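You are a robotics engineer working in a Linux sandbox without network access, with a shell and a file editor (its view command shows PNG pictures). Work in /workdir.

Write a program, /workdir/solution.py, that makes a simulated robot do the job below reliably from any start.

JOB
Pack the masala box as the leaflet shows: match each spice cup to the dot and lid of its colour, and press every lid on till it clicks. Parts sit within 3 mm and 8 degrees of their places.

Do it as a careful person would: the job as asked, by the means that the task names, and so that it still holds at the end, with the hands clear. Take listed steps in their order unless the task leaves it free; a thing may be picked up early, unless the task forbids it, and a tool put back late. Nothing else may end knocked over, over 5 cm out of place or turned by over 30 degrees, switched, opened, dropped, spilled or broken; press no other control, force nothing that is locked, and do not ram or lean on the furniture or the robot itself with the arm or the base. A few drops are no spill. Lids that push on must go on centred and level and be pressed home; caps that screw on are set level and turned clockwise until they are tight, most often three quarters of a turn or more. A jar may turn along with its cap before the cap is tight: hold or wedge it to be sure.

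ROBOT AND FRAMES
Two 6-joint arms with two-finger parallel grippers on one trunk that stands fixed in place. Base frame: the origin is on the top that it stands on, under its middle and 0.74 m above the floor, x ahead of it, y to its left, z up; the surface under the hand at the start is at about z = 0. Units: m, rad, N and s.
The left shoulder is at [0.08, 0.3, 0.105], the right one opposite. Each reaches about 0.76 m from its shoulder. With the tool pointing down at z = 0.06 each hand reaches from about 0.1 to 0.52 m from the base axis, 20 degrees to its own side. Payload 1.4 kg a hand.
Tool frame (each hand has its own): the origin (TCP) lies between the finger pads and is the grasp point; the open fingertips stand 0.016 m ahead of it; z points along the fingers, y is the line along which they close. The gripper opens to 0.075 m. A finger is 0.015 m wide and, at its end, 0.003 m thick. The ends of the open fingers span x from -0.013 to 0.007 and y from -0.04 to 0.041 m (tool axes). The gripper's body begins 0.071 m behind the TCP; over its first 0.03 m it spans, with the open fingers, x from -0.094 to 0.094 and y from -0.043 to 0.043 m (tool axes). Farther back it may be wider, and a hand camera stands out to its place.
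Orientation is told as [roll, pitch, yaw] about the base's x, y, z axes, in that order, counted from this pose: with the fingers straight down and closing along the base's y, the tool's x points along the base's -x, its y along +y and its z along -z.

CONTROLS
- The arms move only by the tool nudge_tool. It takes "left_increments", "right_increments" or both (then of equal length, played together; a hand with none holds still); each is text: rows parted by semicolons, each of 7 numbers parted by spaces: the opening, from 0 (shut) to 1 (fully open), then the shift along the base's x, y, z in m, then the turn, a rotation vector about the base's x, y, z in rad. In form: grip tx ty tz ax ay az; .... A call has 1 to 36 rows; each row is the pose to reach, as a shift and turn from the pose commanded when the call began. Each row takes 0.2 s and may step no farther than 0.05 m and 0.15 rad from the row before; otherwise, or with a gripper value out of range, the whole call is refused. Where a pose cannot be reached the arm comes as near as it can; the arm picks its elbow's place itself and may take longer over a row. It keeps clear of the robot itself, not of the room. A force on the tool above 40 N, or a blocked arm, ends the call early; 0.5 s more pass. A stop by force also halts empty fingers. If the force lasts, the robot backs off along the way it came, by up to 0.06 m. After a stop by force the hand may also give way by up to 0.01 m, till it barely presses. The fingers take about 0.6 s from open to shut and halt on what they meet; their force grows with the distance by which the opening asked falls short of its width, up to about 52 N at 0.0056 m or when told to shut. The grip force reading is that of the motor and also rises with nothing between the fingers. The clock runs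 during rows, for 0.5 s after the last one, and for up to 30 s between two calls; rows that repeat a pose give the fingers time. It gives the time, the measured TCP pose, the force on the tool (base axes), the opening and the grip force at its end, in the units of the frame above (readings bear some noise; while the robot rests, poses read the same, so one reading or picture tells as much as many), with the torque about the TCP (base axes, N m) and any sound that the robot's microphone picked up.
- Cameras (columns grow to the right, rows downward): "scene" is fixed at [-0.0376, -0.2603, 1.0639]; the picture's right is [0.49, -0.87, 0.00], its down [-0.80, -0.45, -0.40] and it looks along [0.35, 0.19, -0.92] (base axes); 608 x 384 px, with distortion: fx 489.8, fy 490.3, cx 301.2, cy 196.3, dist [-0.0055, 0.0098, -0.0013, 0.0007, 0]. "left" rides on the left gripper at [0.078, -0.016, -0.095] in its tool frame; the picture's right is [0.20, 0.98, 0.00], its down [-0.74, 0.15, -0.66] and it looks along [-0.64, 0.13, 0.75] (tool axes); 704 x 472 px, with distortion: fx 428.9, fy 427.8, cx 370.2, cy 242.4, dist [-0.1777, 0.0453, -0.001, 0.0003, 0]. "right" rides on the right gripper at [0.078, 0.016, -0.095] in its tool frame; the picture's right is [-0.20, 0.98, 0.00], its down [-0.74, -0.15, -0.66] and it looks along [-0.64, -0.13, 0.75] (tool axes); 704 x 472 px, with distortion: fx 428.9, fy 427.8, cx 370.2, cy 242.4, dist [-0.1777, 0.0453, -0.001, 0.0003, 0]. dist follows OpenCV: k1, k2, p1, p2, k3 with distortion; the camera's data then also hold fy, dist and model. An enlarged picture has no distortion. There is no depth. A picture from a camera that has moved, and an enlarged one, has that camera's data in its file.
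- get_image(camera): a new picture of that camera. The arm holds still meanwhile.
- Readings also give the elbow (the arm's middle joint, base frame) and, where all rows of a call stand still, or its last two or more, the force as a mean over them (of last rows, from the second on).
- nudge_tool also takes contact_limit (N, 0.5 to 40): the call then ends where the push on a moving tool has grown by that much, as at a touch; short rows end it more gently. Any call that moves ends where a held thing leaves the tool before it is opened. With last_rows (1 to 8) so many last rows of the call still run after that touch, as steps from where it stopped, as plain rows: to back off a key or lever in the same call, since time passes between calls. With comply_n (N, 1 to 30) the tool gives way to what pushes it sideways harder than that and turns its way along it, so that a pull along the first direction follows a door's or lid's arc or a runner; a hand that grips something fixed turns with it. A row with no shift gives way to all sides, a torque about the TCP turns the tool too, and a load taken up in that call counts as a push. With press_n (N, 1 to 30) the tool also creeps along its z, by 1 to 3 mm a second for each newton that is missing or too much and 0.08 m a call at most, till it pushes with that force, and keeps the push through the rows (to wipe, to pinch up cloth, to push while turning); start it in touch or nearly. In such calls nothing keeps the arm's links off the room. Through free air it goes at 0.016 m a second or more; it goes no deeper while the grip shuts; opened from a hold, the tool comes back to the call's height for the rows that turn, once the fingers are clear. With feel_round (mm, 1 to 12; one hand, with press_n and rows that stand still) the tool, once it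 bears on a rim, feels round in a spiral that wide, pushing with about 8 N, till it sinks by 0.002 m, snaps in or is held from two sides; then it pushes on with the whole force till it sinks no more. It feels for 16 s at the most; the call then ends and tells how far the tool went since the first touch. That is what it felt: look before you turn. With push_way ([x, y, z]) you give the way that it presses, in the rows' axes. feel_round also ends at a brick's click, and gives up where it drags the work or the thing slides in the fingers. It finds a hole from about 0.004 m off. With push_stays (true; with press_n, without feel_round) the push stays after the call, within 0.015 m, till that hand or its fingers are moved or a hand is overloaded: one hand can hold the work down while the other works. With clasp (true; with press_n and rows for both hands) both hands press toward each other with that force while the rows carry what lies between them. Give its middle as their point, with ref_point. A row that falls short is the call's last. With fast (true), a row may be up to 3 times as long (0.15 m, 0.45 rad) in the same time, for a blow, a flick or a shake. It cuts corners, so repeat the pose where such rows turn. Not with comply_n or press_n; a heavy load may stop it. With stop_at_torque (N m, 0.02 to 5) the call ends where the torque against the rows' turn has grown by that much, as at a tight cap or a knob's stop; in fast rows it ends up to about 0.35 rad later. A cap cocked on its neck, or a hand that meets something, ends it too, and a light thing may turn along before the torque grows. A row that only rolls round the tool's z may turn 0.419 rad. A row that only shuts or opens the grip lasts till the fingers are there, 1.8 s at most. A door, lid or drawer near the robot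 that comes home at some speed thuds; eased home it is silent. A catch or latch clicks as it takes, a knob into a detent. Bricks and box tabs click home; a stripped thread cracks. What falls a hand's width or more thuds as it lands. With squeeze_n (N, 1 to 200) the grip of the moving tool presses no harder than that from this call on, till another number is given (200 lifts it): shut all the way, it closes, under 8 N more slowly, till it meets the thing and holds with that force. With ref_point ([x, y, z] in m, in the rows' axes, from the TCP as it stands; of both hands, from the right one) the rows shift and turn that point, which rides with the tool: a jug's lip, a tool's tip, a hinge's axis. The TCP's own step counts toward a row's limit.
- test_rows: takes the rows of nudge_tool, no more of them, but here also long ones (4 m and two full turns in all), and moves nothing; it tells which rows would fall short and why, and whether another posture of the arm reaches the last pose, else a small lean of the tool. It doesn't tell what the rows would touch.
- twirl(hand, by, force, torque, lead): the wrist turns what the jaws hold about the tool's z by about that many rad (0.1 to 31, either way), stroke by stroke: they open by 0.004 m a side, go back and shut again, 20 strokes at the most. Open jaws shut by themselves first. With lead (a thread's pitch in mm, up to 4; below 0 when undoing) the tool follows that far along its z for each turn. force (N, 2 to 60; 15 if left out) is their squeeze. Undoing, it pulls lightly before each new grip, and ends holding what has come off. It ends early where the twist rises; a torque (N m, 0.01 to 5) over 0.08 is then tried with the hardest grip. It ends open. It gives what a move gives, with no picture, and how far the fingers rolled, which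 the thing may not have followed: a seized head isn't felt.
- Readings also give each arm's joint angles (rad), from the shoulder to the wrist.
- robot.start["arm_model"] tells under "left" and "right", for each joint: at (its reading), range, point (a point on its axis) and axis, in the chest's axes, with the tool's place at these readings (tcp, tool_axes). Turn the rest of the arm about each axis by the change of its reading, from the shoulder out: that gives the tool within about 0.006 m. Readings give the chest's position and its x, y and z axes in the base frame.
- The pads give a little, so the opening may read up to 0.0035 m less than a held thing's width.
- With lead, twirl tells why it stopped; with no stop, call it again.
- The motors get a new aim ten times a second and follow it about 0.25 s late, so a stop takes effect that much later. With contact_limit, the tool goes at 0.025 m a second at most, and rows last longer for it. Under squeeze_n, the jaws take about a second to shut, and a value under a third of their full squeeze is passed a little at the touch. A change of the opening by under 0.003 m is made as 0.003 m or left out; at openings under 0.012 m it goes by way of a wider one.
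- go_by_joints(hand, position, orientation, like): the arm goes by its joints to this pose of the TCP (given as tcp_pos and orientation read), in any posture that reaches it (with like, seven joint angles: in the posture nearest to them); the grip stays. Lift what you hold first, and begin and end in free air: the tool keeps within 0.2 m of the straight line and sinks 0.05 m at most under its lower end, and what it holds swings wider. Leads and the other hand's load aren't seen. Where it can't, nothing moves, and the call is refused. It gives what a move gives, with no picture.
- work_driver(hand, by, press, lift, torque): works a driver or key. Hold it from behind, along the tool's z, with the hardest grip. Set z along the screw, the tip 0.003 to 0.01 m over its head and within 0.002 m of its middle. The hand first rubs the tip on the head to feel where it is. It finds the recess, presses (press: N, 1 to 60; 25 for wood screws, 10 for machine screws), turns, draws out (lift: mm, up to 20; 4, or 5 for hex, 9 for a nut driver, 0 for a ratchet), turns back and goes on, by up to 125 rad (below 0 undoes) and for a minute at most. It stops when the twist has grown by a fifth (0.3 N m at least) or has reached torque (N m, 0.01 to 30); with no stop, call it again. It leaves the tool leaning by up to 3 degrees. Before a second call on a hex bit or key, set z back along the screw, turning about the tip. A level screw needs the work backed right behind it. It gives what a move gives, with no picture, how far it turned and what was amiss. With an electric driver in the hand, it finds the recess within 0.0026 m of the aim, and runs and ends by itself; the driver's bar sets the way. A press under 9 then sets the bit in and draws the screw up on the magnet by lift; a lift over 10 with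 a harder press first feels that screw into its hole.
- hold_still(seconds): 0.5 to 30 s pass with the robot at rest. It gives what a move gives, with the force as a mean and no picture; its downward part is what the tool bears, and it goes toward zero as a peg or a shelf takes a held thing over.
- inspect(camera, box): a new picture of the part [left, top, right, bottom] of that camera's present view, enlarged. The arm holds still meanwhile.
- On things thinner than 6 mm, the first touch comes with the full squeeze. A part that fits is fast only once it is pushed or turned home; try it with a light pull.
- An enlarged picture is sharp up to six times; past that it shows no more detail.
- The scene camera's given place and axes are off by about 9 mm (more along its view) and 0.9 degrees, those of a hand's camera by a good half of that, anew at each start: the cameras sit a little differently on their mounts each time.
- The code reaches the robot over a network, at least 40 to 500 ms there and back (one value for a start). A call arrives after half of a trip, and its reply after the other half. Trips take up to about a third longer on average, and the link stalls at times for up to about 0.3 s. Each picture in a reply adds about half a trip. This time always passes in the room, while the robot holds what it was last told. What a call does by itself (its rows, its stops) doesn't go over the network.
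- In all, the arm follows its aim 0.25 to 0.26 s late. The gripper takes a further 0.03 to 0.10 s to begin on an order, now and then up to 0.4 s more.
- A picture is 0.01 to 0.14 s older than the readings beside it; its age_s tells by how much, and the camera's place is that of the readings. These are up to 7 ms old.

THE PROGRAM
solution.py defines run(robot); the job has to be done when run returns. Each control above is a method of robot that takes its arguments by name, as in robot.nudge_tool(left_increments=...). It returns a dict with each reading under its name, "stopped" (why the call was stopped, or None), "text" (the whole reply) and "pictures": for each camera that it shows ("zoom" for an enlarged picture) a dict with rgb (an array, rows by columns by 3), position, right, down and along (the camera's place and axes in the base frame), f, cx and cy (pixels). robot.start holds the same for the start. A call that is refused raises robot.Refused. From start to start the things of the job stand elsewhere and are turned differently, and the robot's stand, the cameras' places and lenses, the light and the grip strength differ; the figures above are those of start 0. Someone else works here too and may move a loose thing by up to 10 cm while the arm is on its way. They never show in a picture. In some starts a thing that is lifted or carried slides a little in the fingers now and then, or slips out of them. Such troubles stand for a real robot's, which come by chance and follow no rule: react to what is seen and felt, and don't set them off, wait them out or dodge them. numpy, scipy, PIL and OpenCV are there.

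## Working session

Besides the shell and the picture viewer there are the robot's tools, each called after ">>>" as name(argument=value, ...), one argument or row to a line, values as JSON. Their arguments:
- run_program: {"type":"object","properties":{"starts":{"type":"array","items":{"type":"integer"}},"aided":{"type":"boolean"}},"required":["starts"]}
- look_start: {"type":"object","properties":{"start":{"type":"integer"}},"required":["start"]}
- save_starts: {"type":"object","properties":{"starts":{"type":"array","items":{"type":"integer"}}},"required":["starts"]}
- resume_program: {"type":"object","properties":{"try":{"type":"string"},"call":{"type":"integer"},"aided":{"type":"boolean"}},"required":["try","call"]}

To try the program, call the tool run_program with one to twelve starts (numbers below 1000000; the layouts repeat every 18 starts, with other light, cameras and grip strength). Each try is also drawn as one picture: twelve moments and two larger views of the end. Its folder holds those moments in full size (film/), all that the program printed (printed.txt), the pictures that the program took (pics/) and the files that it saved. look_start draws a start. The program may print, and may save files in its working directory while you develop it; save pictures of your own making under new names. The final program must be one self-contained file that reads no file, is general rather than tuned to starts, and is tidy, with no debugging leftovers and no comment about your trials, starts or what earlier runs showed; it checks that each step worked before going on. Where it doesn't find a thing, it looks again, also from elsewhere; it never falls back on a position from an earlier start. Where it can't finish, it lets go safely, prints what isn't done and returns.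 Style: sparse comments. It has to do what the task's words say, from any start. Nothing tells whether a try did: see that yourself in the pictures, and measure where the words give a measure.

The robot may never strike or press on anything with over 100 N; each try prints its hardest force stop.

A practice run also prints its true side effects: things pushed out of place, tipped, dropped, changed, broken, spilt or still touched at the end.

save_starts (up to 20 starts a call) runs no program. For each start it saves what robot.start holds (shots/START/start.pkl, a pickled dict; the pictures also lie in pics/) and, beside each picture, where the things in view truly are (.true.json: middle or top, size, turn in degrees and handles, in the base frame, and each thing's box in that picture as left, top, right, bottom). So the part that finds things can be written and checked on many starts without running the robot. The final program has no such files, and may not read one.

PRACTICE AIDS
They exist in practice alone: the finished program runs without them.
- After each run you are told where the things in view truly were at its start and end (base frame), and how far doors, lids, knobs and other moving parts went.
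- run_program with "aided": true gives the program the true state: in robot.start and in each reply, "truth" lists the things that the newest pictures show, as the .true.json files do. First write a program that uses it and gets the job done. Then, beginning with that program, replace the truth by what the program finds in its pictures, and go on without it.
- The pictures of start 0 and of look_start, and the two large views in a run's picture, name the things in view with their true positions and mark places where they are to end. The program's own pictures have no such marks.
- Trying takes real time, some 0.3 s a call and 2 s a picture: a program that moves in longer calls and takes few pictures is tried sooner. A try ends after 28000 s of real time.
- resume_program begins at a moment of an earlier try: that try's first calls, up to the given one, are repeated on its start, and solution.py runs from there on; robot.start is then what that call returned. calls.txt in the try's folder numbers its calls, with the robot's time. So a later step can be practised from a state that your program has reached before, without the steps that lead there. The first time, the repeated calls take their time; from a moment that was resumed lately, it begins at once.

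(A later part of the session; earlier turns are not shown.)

View /workdir/tmp/a.png

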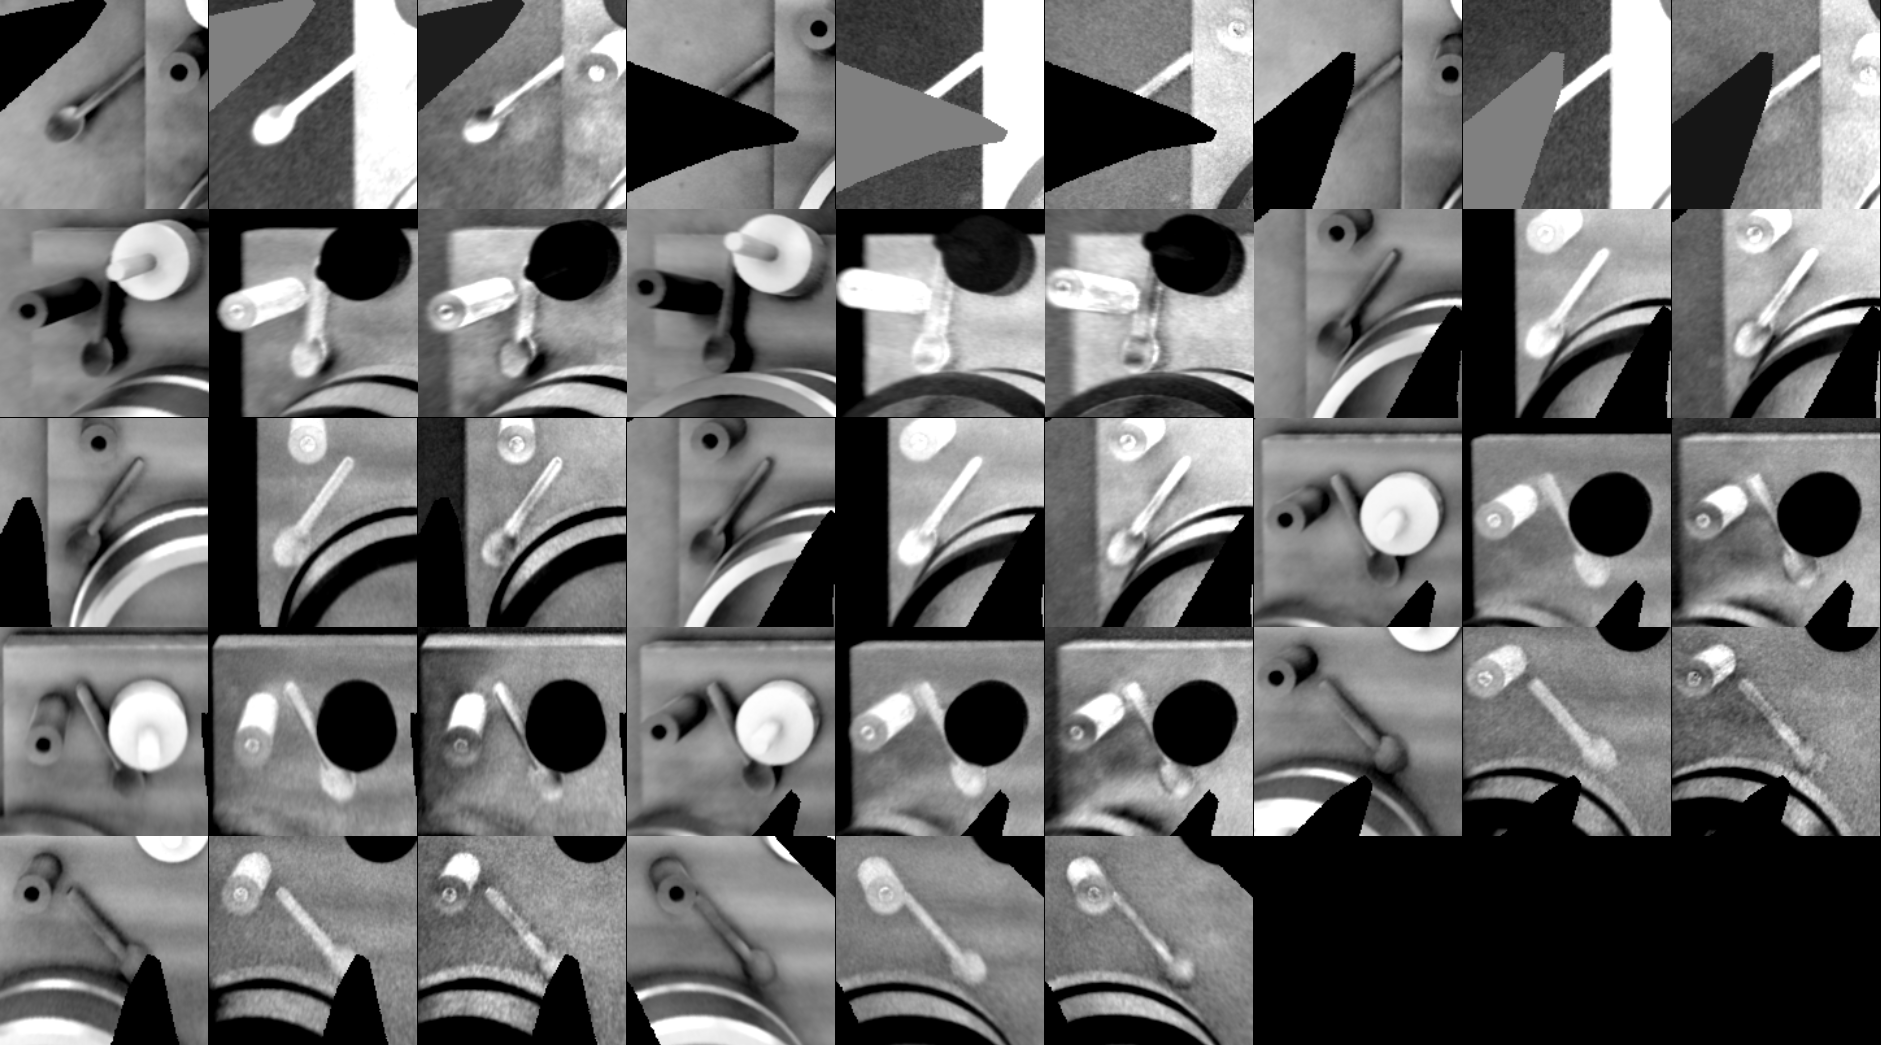

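```bash
cd /workdir && cat dev/build.sh && dev/build.sh && wc -l solution.py src/*.py
```

```text
#!/bin/bash
# build.sh [extra dev files]: concatenates src into solution.py
cd /workdir; cat src/[a-z]_*.py "$@" > solution.py; python -c "import ast;ast.parse(open('solution.py').read())" && wc -l solution.py
1710 solution.py
  1710 solution.py
    85 src/a_geometry.py
    94 src/b_kinematics.py
   103 src/c_parts.py
   139 src/d_view.py
   262 src/e_find.py
   120 src/f_space.py
   144 src/g_world.py
   189 src/h_arm.py
    93 src/i_plan.py
   199 src/j_scout.py
   282 src/k_job.py
  3420 total
```

```bash
cd /workdir && cat src/a_geometry.py src/b_kinematics.py src/c_parts.py src/d_view.py
```

```text
"""Packs the masala box: seven cups, their lids, the glass lid and the spoon."""
from collections import namedtuple
from itertools import product

import cv2
import numpy as np
from scipy.optimize import least_squares
from scipy.spatial.transform import Rotation

UP = np.array([0.0, 0.0, 1.0])
DOWN = np.diag([-1.0, 1.0, -1.0])


# ---------------------------------------------------------------- geometry

def rx(a):
    c, s = np.cos(a), np.sin(a)
    return np.array([[1, 0, 0], [0, c, -s], [0, s, c]])


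def ry(a):
    c, s = np.cos(a), np.sin(a)
    return np.array([[c, 0, s], [0, 1, 0], [-s, 0, c]])


def rz(a):
    c, s = np.cos(a), np.sin(a)
    return np.array([[c, -s, 0], [s, c, 0], [0, 0, 1]])


def rot(v):
    return cv2.Rodrigues(np.array(v, float))[0]


def rotvec(R):
    return Rotation.from_matrix(R).as_rotvec()


def pose(R, p):
    T = np.eye(4)
    T[:3, :3], T[:3, 3] = R, p
    return T


def shift(*p):
    return pose(np.eye(3), p)


def lifted(T, height):
    return shift(0, 0, height) @ T


def inv(T):
    return pose(T[:3, :3].T, -T[:3, :3].T @ T[:3, 3])


def apply(T, pts):
    return np.asarray(pts) @ T[:3, :3].T + T[:3, 3]


def moved(T, x):
    """T turned about its own origin by x[:3] and shifted by x[3:], in base axes."""
    return pose(rot(x[:3]) @ T[:3, :3], T[:3, 3] + x[3:])


def between(A, B):
    return np.r_[rotvec(B[:3, :3] @ A[:3, :3].T), B[:3, 3] - A[:3, 3]]


def norm(v):
    return np.linalg.norm(v, axis=-1)


def unit(v):
    return np.asarray(v, float) / np.maximum(norm(v), 1e-12)[..., None]


def tilt(T):
    return float(np.arccos(np.clip(T[2, 2], -1, 1)))


def grid(*axes):
    return np.stack(np.meshgrid(*axes, indexing='ij'), -1).reshape(-1, len(axes))


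# ---------------------------------------------------------------- arm and gripper

SIDE = {'left': 1.0, 'right': -1.0}
Q_LOW = np.array([-2.583, -1.535, 0.035, -1.535, 0.035, -2.059])
Q_HIGH = np.array([3.019, 2.059, 3.054, 1.535, 3.106, 2.059])
UPPER, FORE, FORE_BEND = 0.264, float(np.hypot(0.245, 0.06)), float(np.arctan2(0.06, 0.245))
WRIST, HAND = 0.074, np.array([-0.044, 0.0, -0.1663])
OPEN = 0.075
MOUNT = {'left': pose(rot([-0.5992, -0.4877, 1.3036]), [0.078, -0.016, -0.095]),
         'right': pose(rot([-0.5148, -0.6326, 1.69]), [0.078, 0.016, -0.095])}
PAD = np.array([0, 0, 0.01])
FINGER_FRONT = 0.007
# Rows of a finger's wedge: tool z, x of its back edge, thickness.
FINGER = np.array([[0.016, -0.0038, 0.0026], [0.008, -0.0122, 0.004], [0.0, -0.0198, 0.0055],
                   [-0.012, -0.0292, 0.0079], [-0.022, -0.0372, 0.0121], [-0.032, -0.052, 0.0164],
                   [-0.048, -0.096, 0.027], [-0.071, -0.096, 0.027]])


def tool_axes(yaw, pitch):
    """Fingers down, leaning outward by pitch toward the heading yaw."""
    return rz(yaw) @ ry(-pitch) @ DOWN


def heading(hand, p):
    return float(np.arctan2(p[1] - 0.3 * SIDE[hand], p[0] - 0.06))


def fk(hand, q):
    s = SIDE[hand]
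    R0 = rz(-s * q[0])
    R1 = R0 @ ry(q[1])
    R2 = R1 @ ry(q[2] - np.pi / 2)
    R3 = R2 @ ry(q[3] - np.pi / 2)
    R5 = R3 @ rx(s * (q[4] - np.pi / 2)) @ rz(s * q[5])
    wrist = R0 @ [0.02, 0, 0] + R1 @ [0, 0, UPPER] + R2 @ [0.245, 0, 0.06] + R3 @ [0, 0, -WRIST]
    return pose(R5 @ DOWN, wrist + R5 @ HAND + [0.06, 0.3 * s, 0.105])


def ik(hand, T):
    """Joint angles for one pose or a stack of poses; NaN where out of reach."""
    s = SIDE[hand]
    R = T[..., :3, :3] @ DOWN
    w = T[..., :3, 3] - R @ HAND - [0.06, 0.3 * s, 0.105]
    yaw = np.arctan2(w[..., 1], w[..., 0])
    cos, sin = np.cos(yaw)[..., None], np.sin(yaw)[..., None]
    ahead, across = cos * R[..., 0, :] + sin * R[..., 1, :], cos * R[..., 1, :] - sin * R[..., 0, :]
    roll = np.arcsin(np.clip(-across[..., 2], -1, 1))
    pitch = np.arctan2(ahead[..., 2], R[..., 2, 2])
    r, h = norm(w[..., :2]) - 0.02 + WRIST * np.sin(pitch), w[..., 2] + WRIST * np.cos(pitch)
    d = np.hypot(r, h)
    with np.errstate(invalid='ignore'):
        q1 = np.arctan2(r, h) - np.arccos((d * d + UPPER ** 2 - FORE ** 2) / (2 * d * UPPER))
        q2 = np.arccos((d * d - UPPER ** 2 - FORE ** 2) / (2 * UPPER * FORE)) + FORE_BEND
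    spin = np.arctan2(across[..., 0], across[..., 1])
    return np.stack([-s * yaw, q1, q2, pitch - q1 - q2 + np.pi, np.pi / 2 + s * roll, s * spin], -1)


def read_pose(reply, hand):
    return pose(Rotation.from_euler('xyz', reply[hand + '_orientation']).as_matrix() @ DOWN, reply[hand + '_tcp_pos'])


class Model:
    """Where a hand truly is for its readings: joint offsets, sag under gravity and the lean of the arm's foot."""
    MEAN = np.array([0, 6, 6, 0, 0, 0, 0, -16, 0, 4, 0, 0, 0, 0, 0, 0, 0, -2.4, 16]) / 1000
    SPREAD = np.array([8, 3, 4, 40, 30, 30, 3.5, 3, 1, 9, 2, 1.5, 1, 1, 1, 0.3, 0.5, 0.5, 18]) / 1000

    def __init__(self, hand, x=MEAN):
        self.hand, self.x = hand, x
        foot = shift(0.06, 0.3 * SIDE[hand], 0)
        self.foot = moved(foot, x[6:12]) @ inv(foot)
        self.wrist = pose(rot(x[12:15]), x[15:18])

    def slack(self, q):
        fore = q[..., 1] + q[..., 2] - np.pi / 2
        hand = -0.15 * np.sin(fore + q[..., 3] - np.pi / 2)
        elbow = 0.245 * np.cos(fore) + 0.06 * np.sin(fore) + 0.7 * hand
        shoulder = 1.3 * UPPER * np.sin(q[..., 1]) + elbow
        return self.x[:6] + np.stack([0 * hand, 0.012 * shoulder, self.x[18] * elbow, 0.087 * hand,
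                                      0.0127 * np.cos(q[..., 4]), 0 * hand], -1)

    def tool(self, q):
        return self.foot @ fk(self.hand, q + self.slack(q)) @ self.wrist

    def joints(self, T):
        q = ik(self.hand, inv(self.foot) @ T @ inv(self.wrist))
        return q - self.slack(q - self.slack(q))

    def ease(self, T):
        """How far (rad) the joints stay from their limits and the elbow from being stretched."""
        q = self.joints(T)
        room = np.minimum(np.minimum(q - Q_LOW, Q_HIGH - q).min(-1), (q[..., 2] - FORE_BEND - 0.3) / 2)
        return np.nan_to_num(room, nan=-1.0)


# ---------------------------------------------------------------- the parts

COLOURS = ['yellow', 'red', 'green', 'white', 'black', 'blue', 'orange']
SEATS = {c: 0.063 * np.array([np.cos(a), np.sin(a), 0]) + [0, 0, 0.004]
         for c, a in zip(COLOURS[1:], np.radians([-90, -30, 30, 90, 150, 210]))}
SEATS['yellow'] = np.array([0, 0, 0.004])
PAINTS = COLOURS + ['teak']
HOLDER = np.array([0, -0.121, 0.028])
BOARD, TALLEST = 0.012, 0.106
BOARD_MIDDLE, BOARD_HALF = np.array([-0.05, 0.0]), np.array([0.16, 0.4])

# All measures are from a part's foot. A Drum is an upright cylinder. A Ring is an edge that shows in pictures: the
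# 'far' or 'near' half or 'all' of a level circle, a 'hole', the 'flanks' of a cylinder, or an upright 'oval'.
# A circle's height is the radius to which that edge is rounded.
Drum = namedtuple('Drum', 'radius bottom top hollow centre opaque', defaults=(False, (0.0, 0.0), True))
Ring = namedtuple('Ring', 'form radius z colour trust height centre', defaults=(None, 1.0, 0.0, (0.0, 0.0)))
Shape = namedtuple('Shape', 'drums rings')


def shape_of(kind, colour=None):
    if kind == 'cup':
        return Shape([Drum(0.026, 0, 0.036, True)],
                     [Ring('far', 0.02575, 0.036, colour), Ring('near', 0.025, 0.036),
                      Ring('near', 0.022, 0.004, colour, 0.3, 0.004), Ring('flanks', 0.026, 0.004, colour, 1.0, 0.031),
                      Ring('far', 0.0245, 0.021, None, 0.05)])
    if kind == 'lid':
        return Shape([Drum(0.029, 0, 0.0092), Drum(0.007, 0.0092, 0.026)],
                     [Ring('far', 0.0291, 0.0092, colour), Ring('near', 0.0292, 0.0092),
                      Ring('near', 0.0289, -0.0005, colour, 0.5), Ring('flanks', 0.029, 0, colour, 1.0, 0.009),
                      Ring('all', 0.0062, 0.026, None, 0.2), Ring('near', 0.0066, 0.0093, None, 0.3),
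                      Ring('flanks', 0.007, 0.01, None, 0.5, 0.015)])
    if kind == 'cover':
        return Shape([Drum(0.103, 0, 0.011, True), Drum(0.0995, 0.011, 0.0335, True), Drum(0.0135, 0.0335, 0.0595),
                      Drum(0.0865, 0.031, 0.034, True), Drum(0.0995, 0.031, 0.0335, opaque=False)],
                     [Ring('hole', 0.0856, 0.0341, 'white'), Ring('near', 0.0995, 0.0293, None, 0.2),
                      Ring('far', 0.0972, 0.0342, 'white', 0.5), Ring('near', 0.10275, 0.0105, None, 0.3),
                      Ring('flanks', 0.0135, 0.037, 'black', 2.0, 0.02), Ring('far', 0.012, 0.0593, 'black', 2.0)])
    if kind == 'spoon':
        return Shape([Drum(0.0038, 0, 0.0663), Drum(0.0125, 0.062, 0.094, opaque=False)],
                     [Ring('flanks', 0.0039, 0.003, 'teak', 1.0, 0.058), Ring('near', 0.0032, 0, 'teak', 2.0),
                      Ring('near', 0.0038, 0.0663, None, 2.0),
                      Ring('oval', 0.0128, 0.0778, 'teak', 1.0, 0.0162, (-0.0011, 0.0))])
    if kind == 'stub':
        return Shape([Drum(0.0137, 0, 0.023)],
                     [Ring('far', 0.0137, 0.023, 'teak'), Ring('near', 0.0137, 0.023), Ring('near', 0.0137, 0, 'teak'),
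                      Ring('near', 0.0057, 0.023, None, 2.0), Ring('flanks', 0.0137, 0, 'teak', 1.0, 0.023)])
    if kind == 'holder':
        return Shape([Drum(0.008, 0, HOLDER[2])],
                     [Ring('all', 0.008, HOLDER[2], None, 3.0), Ring('hole', 0.0056, HOLDER[2], None, 3.0)])
    return joined(Shape([Drum(0.1, 0, 0.04, True)],
                        [Ring('far', 0.0995, 0.04, None, 0.5), Ring('near', 0.0985, 0.0396, None, 0.2)]),
                  shape_of('holder'), HOLDER * [1, 1, 0])


def joined(shape, other, p=(0, 0, 0)):
    """A shape with another one added at p."""
    drums = [d._replace(bottom=d.bottom + p[2], top=d.top + p[2], centre=np.add(d.centre, p[:2])) for d in other.drums]
    rings = [r._replace(z=r.z + p[2], centre=np.add(r.centre, p[:2])) for r in other.rings]
    return Shape(shape.drums + drums, shape.rings + rings)


def box_shape(packed=()):
    """The box with the parts that are in it."""
    shape = shape_of('box')
    for colour, seat in SEATS.items():
        if ('cup', colour) not in packed:
            shape = joined(shape, Shape([], [Ring('all', 0.0199, 0, colour)]), seat)
    for name in sorted(packed, key=str):
        if name[0] != 'spoon':
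            shape = joined(shape, shape_of(*name), place_of(name))
    return shape


def place_of(name):
    """Where a part's foot belongs, in the box's axes."""
    kind, colour = name
    if colour:
        return SEATS[colour] + [0, 0, 0.029 if kind == 'lid' else 0]
    return np.array([0, 0, 0.031]) if kind == 'cover' else HOLDER * [1, 1, 0] + SEATS['yellow']


def solids(shape, T):
    """Rows of origin, axis, radius, bottom, top, hollow, opaque."""
    return np.array([[*apply(T, [*d.centre, 0]), *T[:3, 2], d.radius, d.bottom, d.top, d.hollow, d.opaque]
                     for d in shape.drums])


def hidden(pts, eye, S, grow):
    """Which points the solids hide from the eye."""
    S = S[S[:, 10] > 0]
    rel, d = pts[:, None] - S[:, :3], eye - pts
    pz, dz = (rel * S[:, 3:6]).sum(-1), d @ S[:, 3:6].T + 1e-12
    a = np.maximum((d * d).sum(-1)[:, None] - dz ** 2, 1e-12)
    b = (rel * d[:, None]).sum(-1) - pz * dz
    disc = b * b - a * ((rel * rel).sum(-1) - pz ** 2 - (S[:, 6] + grow) ** 2)
    root = np.sqrt(np.maximum(disc, 0))
    t0, t1 = (-b - root) / a, (-b + root) / a
    u0, u1 = (S[:, 7] - grow - pz) / dz, (S[:, 8] + grow - pz) / dz
    lo, hi = np.maximum(np.minimum(u0, u1), 0), np.minimum(np.maximum(u0, u1), 1)
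    wall = ((t0 > lo) & (t0 < hi)) | ((t1 > lo) & (t1 < hi))
    return ((disc > 0) & np.where(S[:, 9] > 0, wall, np.maximum(t0, lo) < np.minimum(t1, hi))).any(1)


# ---------------------------------------------------------------- pictures

def sample(img, px):
    px = np.asarray(px, np.float32)
    flat = px.reshape(-1, 2)
    rows = np.resize(flat, (-(-len(flat) // 256), 256, 2))
    out = cv2.remap(img, rows, None, cv2.INTER_LINEAR, borderMode=cv2.BORDER_REPLICATE)
    return out.reshape(-1, *img.shape[2:])[:len(flat)].reshape(*px.shape[:-1], *img.shape[2:])


def tones(rgb):
    """Log brightness and two log colour ratios."""
    g = np.log(cv2.GaussianBlur(rgb.astype(np.float32), (0, 0), 0.7) + 20)
    return np.dstack([g.mean(2), 1.3 * (g[..., 0] - g[..., 1]), 1.3 * (g[..., 1] - g[..., 2])])


class View:
    def __init__(self, picture):
        self.rgb = np.ascontiguousarray(picture['rgb'])
        u, _, vt = np.linalg.svd(np.array([picture['right'], picture['down'], picture['along']], float).T)
        self.T = pose(u @ vt, picture['position'])
        self.f = np.array([picture['f'], picture.get('fy', picture['f'])], float)
        self.c = np.array([picture['cx'], picture['cy']], float)
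        self.dist = np.zeros(5) if picture.get('dist') is None else np.array(picture['dist'], float)
        self.size = np.array(self.rgb.shape[1::-1])
        self.tones = tones(self.rgb)
        self.light = cv2.GaussianBlur((self.rgb.astype(np.float32) / 255) ** 2, (0, 0), 0.5)
        self.hand_mask = np.zeros(self.rgb.shape[:2], np.float32)
        self.mount = self.photo = self.odds = None

    @property
    def eye(self):
        return self.T[:3, 3]

    def pixels(self, pts):
        z = np.maximum(pts[..., 2], 1e-3)
        x, y = pts[..., 0] / z, pts[..., 1] / z
        k1, k2, p1, p2, k3 = self.dist
        r2 = np.minimum(x * x + y * y, 2.0)
        g = 1 + r2 * (k1 + r2 * (k2 + r2 * k3))
        u = x * g + 2 * p1 * x * y + p2 * (r2 + 2 * x * x)
        v = y * g + 2 * p2 * x * y + p1 * (r2 + 2 * y * y)
        return np.clip(np.stack([u, v], -1) * self.f + self.c, -5000, 5000)

    def project(self, pts):
        return self.pixels(apply(inv(self.T), pts))

    def level(self, p, z):
        """The point at height z that shows where p does."""
        return self.eye + (p - self.eye) * (z - self.eye[2]) / (p[2] - self.eye[2])

    def mask_fingers(self, mount, width):
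        self.mount, mask = mount, np.zeros_like(self.hand_mask)
        for s in (1, -1):
            ring = np.array([[[x, s * (width / 2 + t), z] for x in (FINGER_FRONT, back) for t in (0, thick)]
                             for z, back, thick in FINGER])
            for piece in np.concatenate([ring[:-1], ring[1:]], 1):
                px = self.pixels(apply(inv(mount), piece)).round().astype(np.int32)
                cv2.fillConvexPoly(mask, cv2.convexHull(px), 1.0)
        self.hand_mask = cv2.dilate(mask, np.ones((7, 7)))
        self.hand_mask[int(self.pixels(apply(inv(mount), [FINGER_FRONT, 0, -0.058]))[1]):] = 1

    def sees(self, pts):
        px = self.project(pts)
        ok = (px > 4).all(-1) & (px < self.size - 5).all(-1)
        if self.mount is not None:
            before = apply(self.mount @ inv(self.T), pts)[..., 0] > FINGER_FRONT + 0.001
            ok &= before | (sample(self.hand_mask, px) < 0.5)
        return ok


def profiles(img, px, normal, s, breadth=1.5):
    line = px[:, None] + normal[:, None] * s[:, None]
    side = breadth * normal[:, None, ::-1] * [1, -1]
    return sample(img, np.stack([line - side, line, line + side])).mean(0)


def find_edges(view, px, normal, sigma, colour=None, soft=0.12):
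    """Distance along each normal to the likeliest edge, and its weight; colour (index or -1) lies inside."""
    step = 0.5 if sigma < 2 else 1.0
    reach, k = np.ceil(2.5 * sigma) + 3, int(round(1 / step))
    s = np.arange(-reach, reach + 0.01, step)
    tone = profiles(view.tones, px, normal, s, 2.5)
    e = norm(tone[:, 2 * k:] - tone[:, :-2 * k])
    s, peak = s[k + 1:-k - 1], e[:, 1:-1]
    gain = peak / (peak + soft) * (peak >= e[:, :-2]) * (peak > e[:, 2:])
    for index in set(() if colour is None else colour) - {-1}:
        m = colour == index
        inner, outer = (profiles(view.odds[index], px[m], normal[m], s + d) for d in (-2.5, 2.5))
        gain[m] *= 0.15 + 0.85 * np.sqrt(inner) * (1 - 0.6 * outer)
    best = np.argmax(gain * np.exp(-0.5 * (s / sigma) ** 2), 1)
    gap, weight = s[best], gain[np.arange(len(px)), best]
    # Blur acts on linear light, so only there does an edge lie where it is steepest.
    s = np.arange(-3, 3.01, 0.5)
    middle = s[1:] - 0.25
    window = np.exp(-0.5 * (middle / 1.3) ** 2)
    for _ in range(3 if sigma < 2 else 1):
        slope = np.diff(profiles(view.light, px + normal * gap[:, None], normal, s), axis=1)
        way = (slope * window[:, None]).sum(1, keepdims=True)
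        mass = np.maximum((slope * way).sum(-1), 0) * window
        gap = gap + np.clip(1.5 * (mass @ middle) / (mass.sum(1) + 1e-15), -0.5, 0.5)
    return gap, weight


def edge_map(view, blur):
    g = norm(np.dstack([cv2.Sobel(view.tones, -1, 1, 0), cv2.Sobel(view.tones, -1, 0, 1)])) / 4
    return cv2.GaussianBlur(g / (g + 0.2), (0, 0), blur)


def find_mount(hand, views):
    """The camera's place on the hand, from the outline of the open fingers."""
    front = [(FINGER_FRONT, t, z) for z, t in [(-0.032, 0.0162), (-0.022, 0.0119), (-0.012, 0.0077), (-0.006, 0.0063),
                                               (0.0, 0.0053), (0.008, 0.0038), (0.0155, 0.0025), (0.016, -0.0002)]]
    back = [(x, 0.0326 * (0.016 - z) - 0.0002, z) for z, x in [(0.016, -0.0038), (0.013, -0.007), (0.006, -0.0143),
                                                               (0.0, -0.0198), (-0.012, -0.0292), (-0.022, -0.0372)]]
    line = np.array(front + back) + [0, OPEN / 2, 0]
    start, run = (np.vstack([a, a * [1, -1, 1]]) for a in (line[:-1], np.diff(line, axis=0)))
    pts = np.vstack([start + u * run for u in (0.1, 0.3, 0.5, 0.7, 0.9)])
    along = np.tile(unit(run), (5, 1))

    def image(x, p):
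        return views[0].pixels(apply(inv(moved(MOUNT[hand], x)), p))

    offsets = grid(*[np.arange(-0.015, 0.0151, 0.001)] * 3)
    edges = sum(edge_map(v, 1.5) for v in views)
    x = np.r_[0, 0, 0, offsets[sample(edges, image(np.zeros(6), pts[::3] - offsets[:, None])).mean(1).argmax()]]
    for sigma in (4, 3, 2, 1.5, 1.5):
        px = image(x, pts)
        normal = unit((image(x, pts + 1e-4 * along) - px)[:, ::-1] * [1, -1])
        found = np.array([find_edges(v, px, normal, sigma, soft=0.5) for v in views])

        def misfit(y):
            gap = (((image(y, pts) - px) * normal).sum(1) - found[:, 0]) * found[:, 1]
            return np.r_[gap.ravel(), 50 * y[:3]]

        x = least_squares(misfit, x, loss='cauchy', f_scale=sigma / 6, x_scale=0.001).x
    return moved(MOUNT[hand], x)
```

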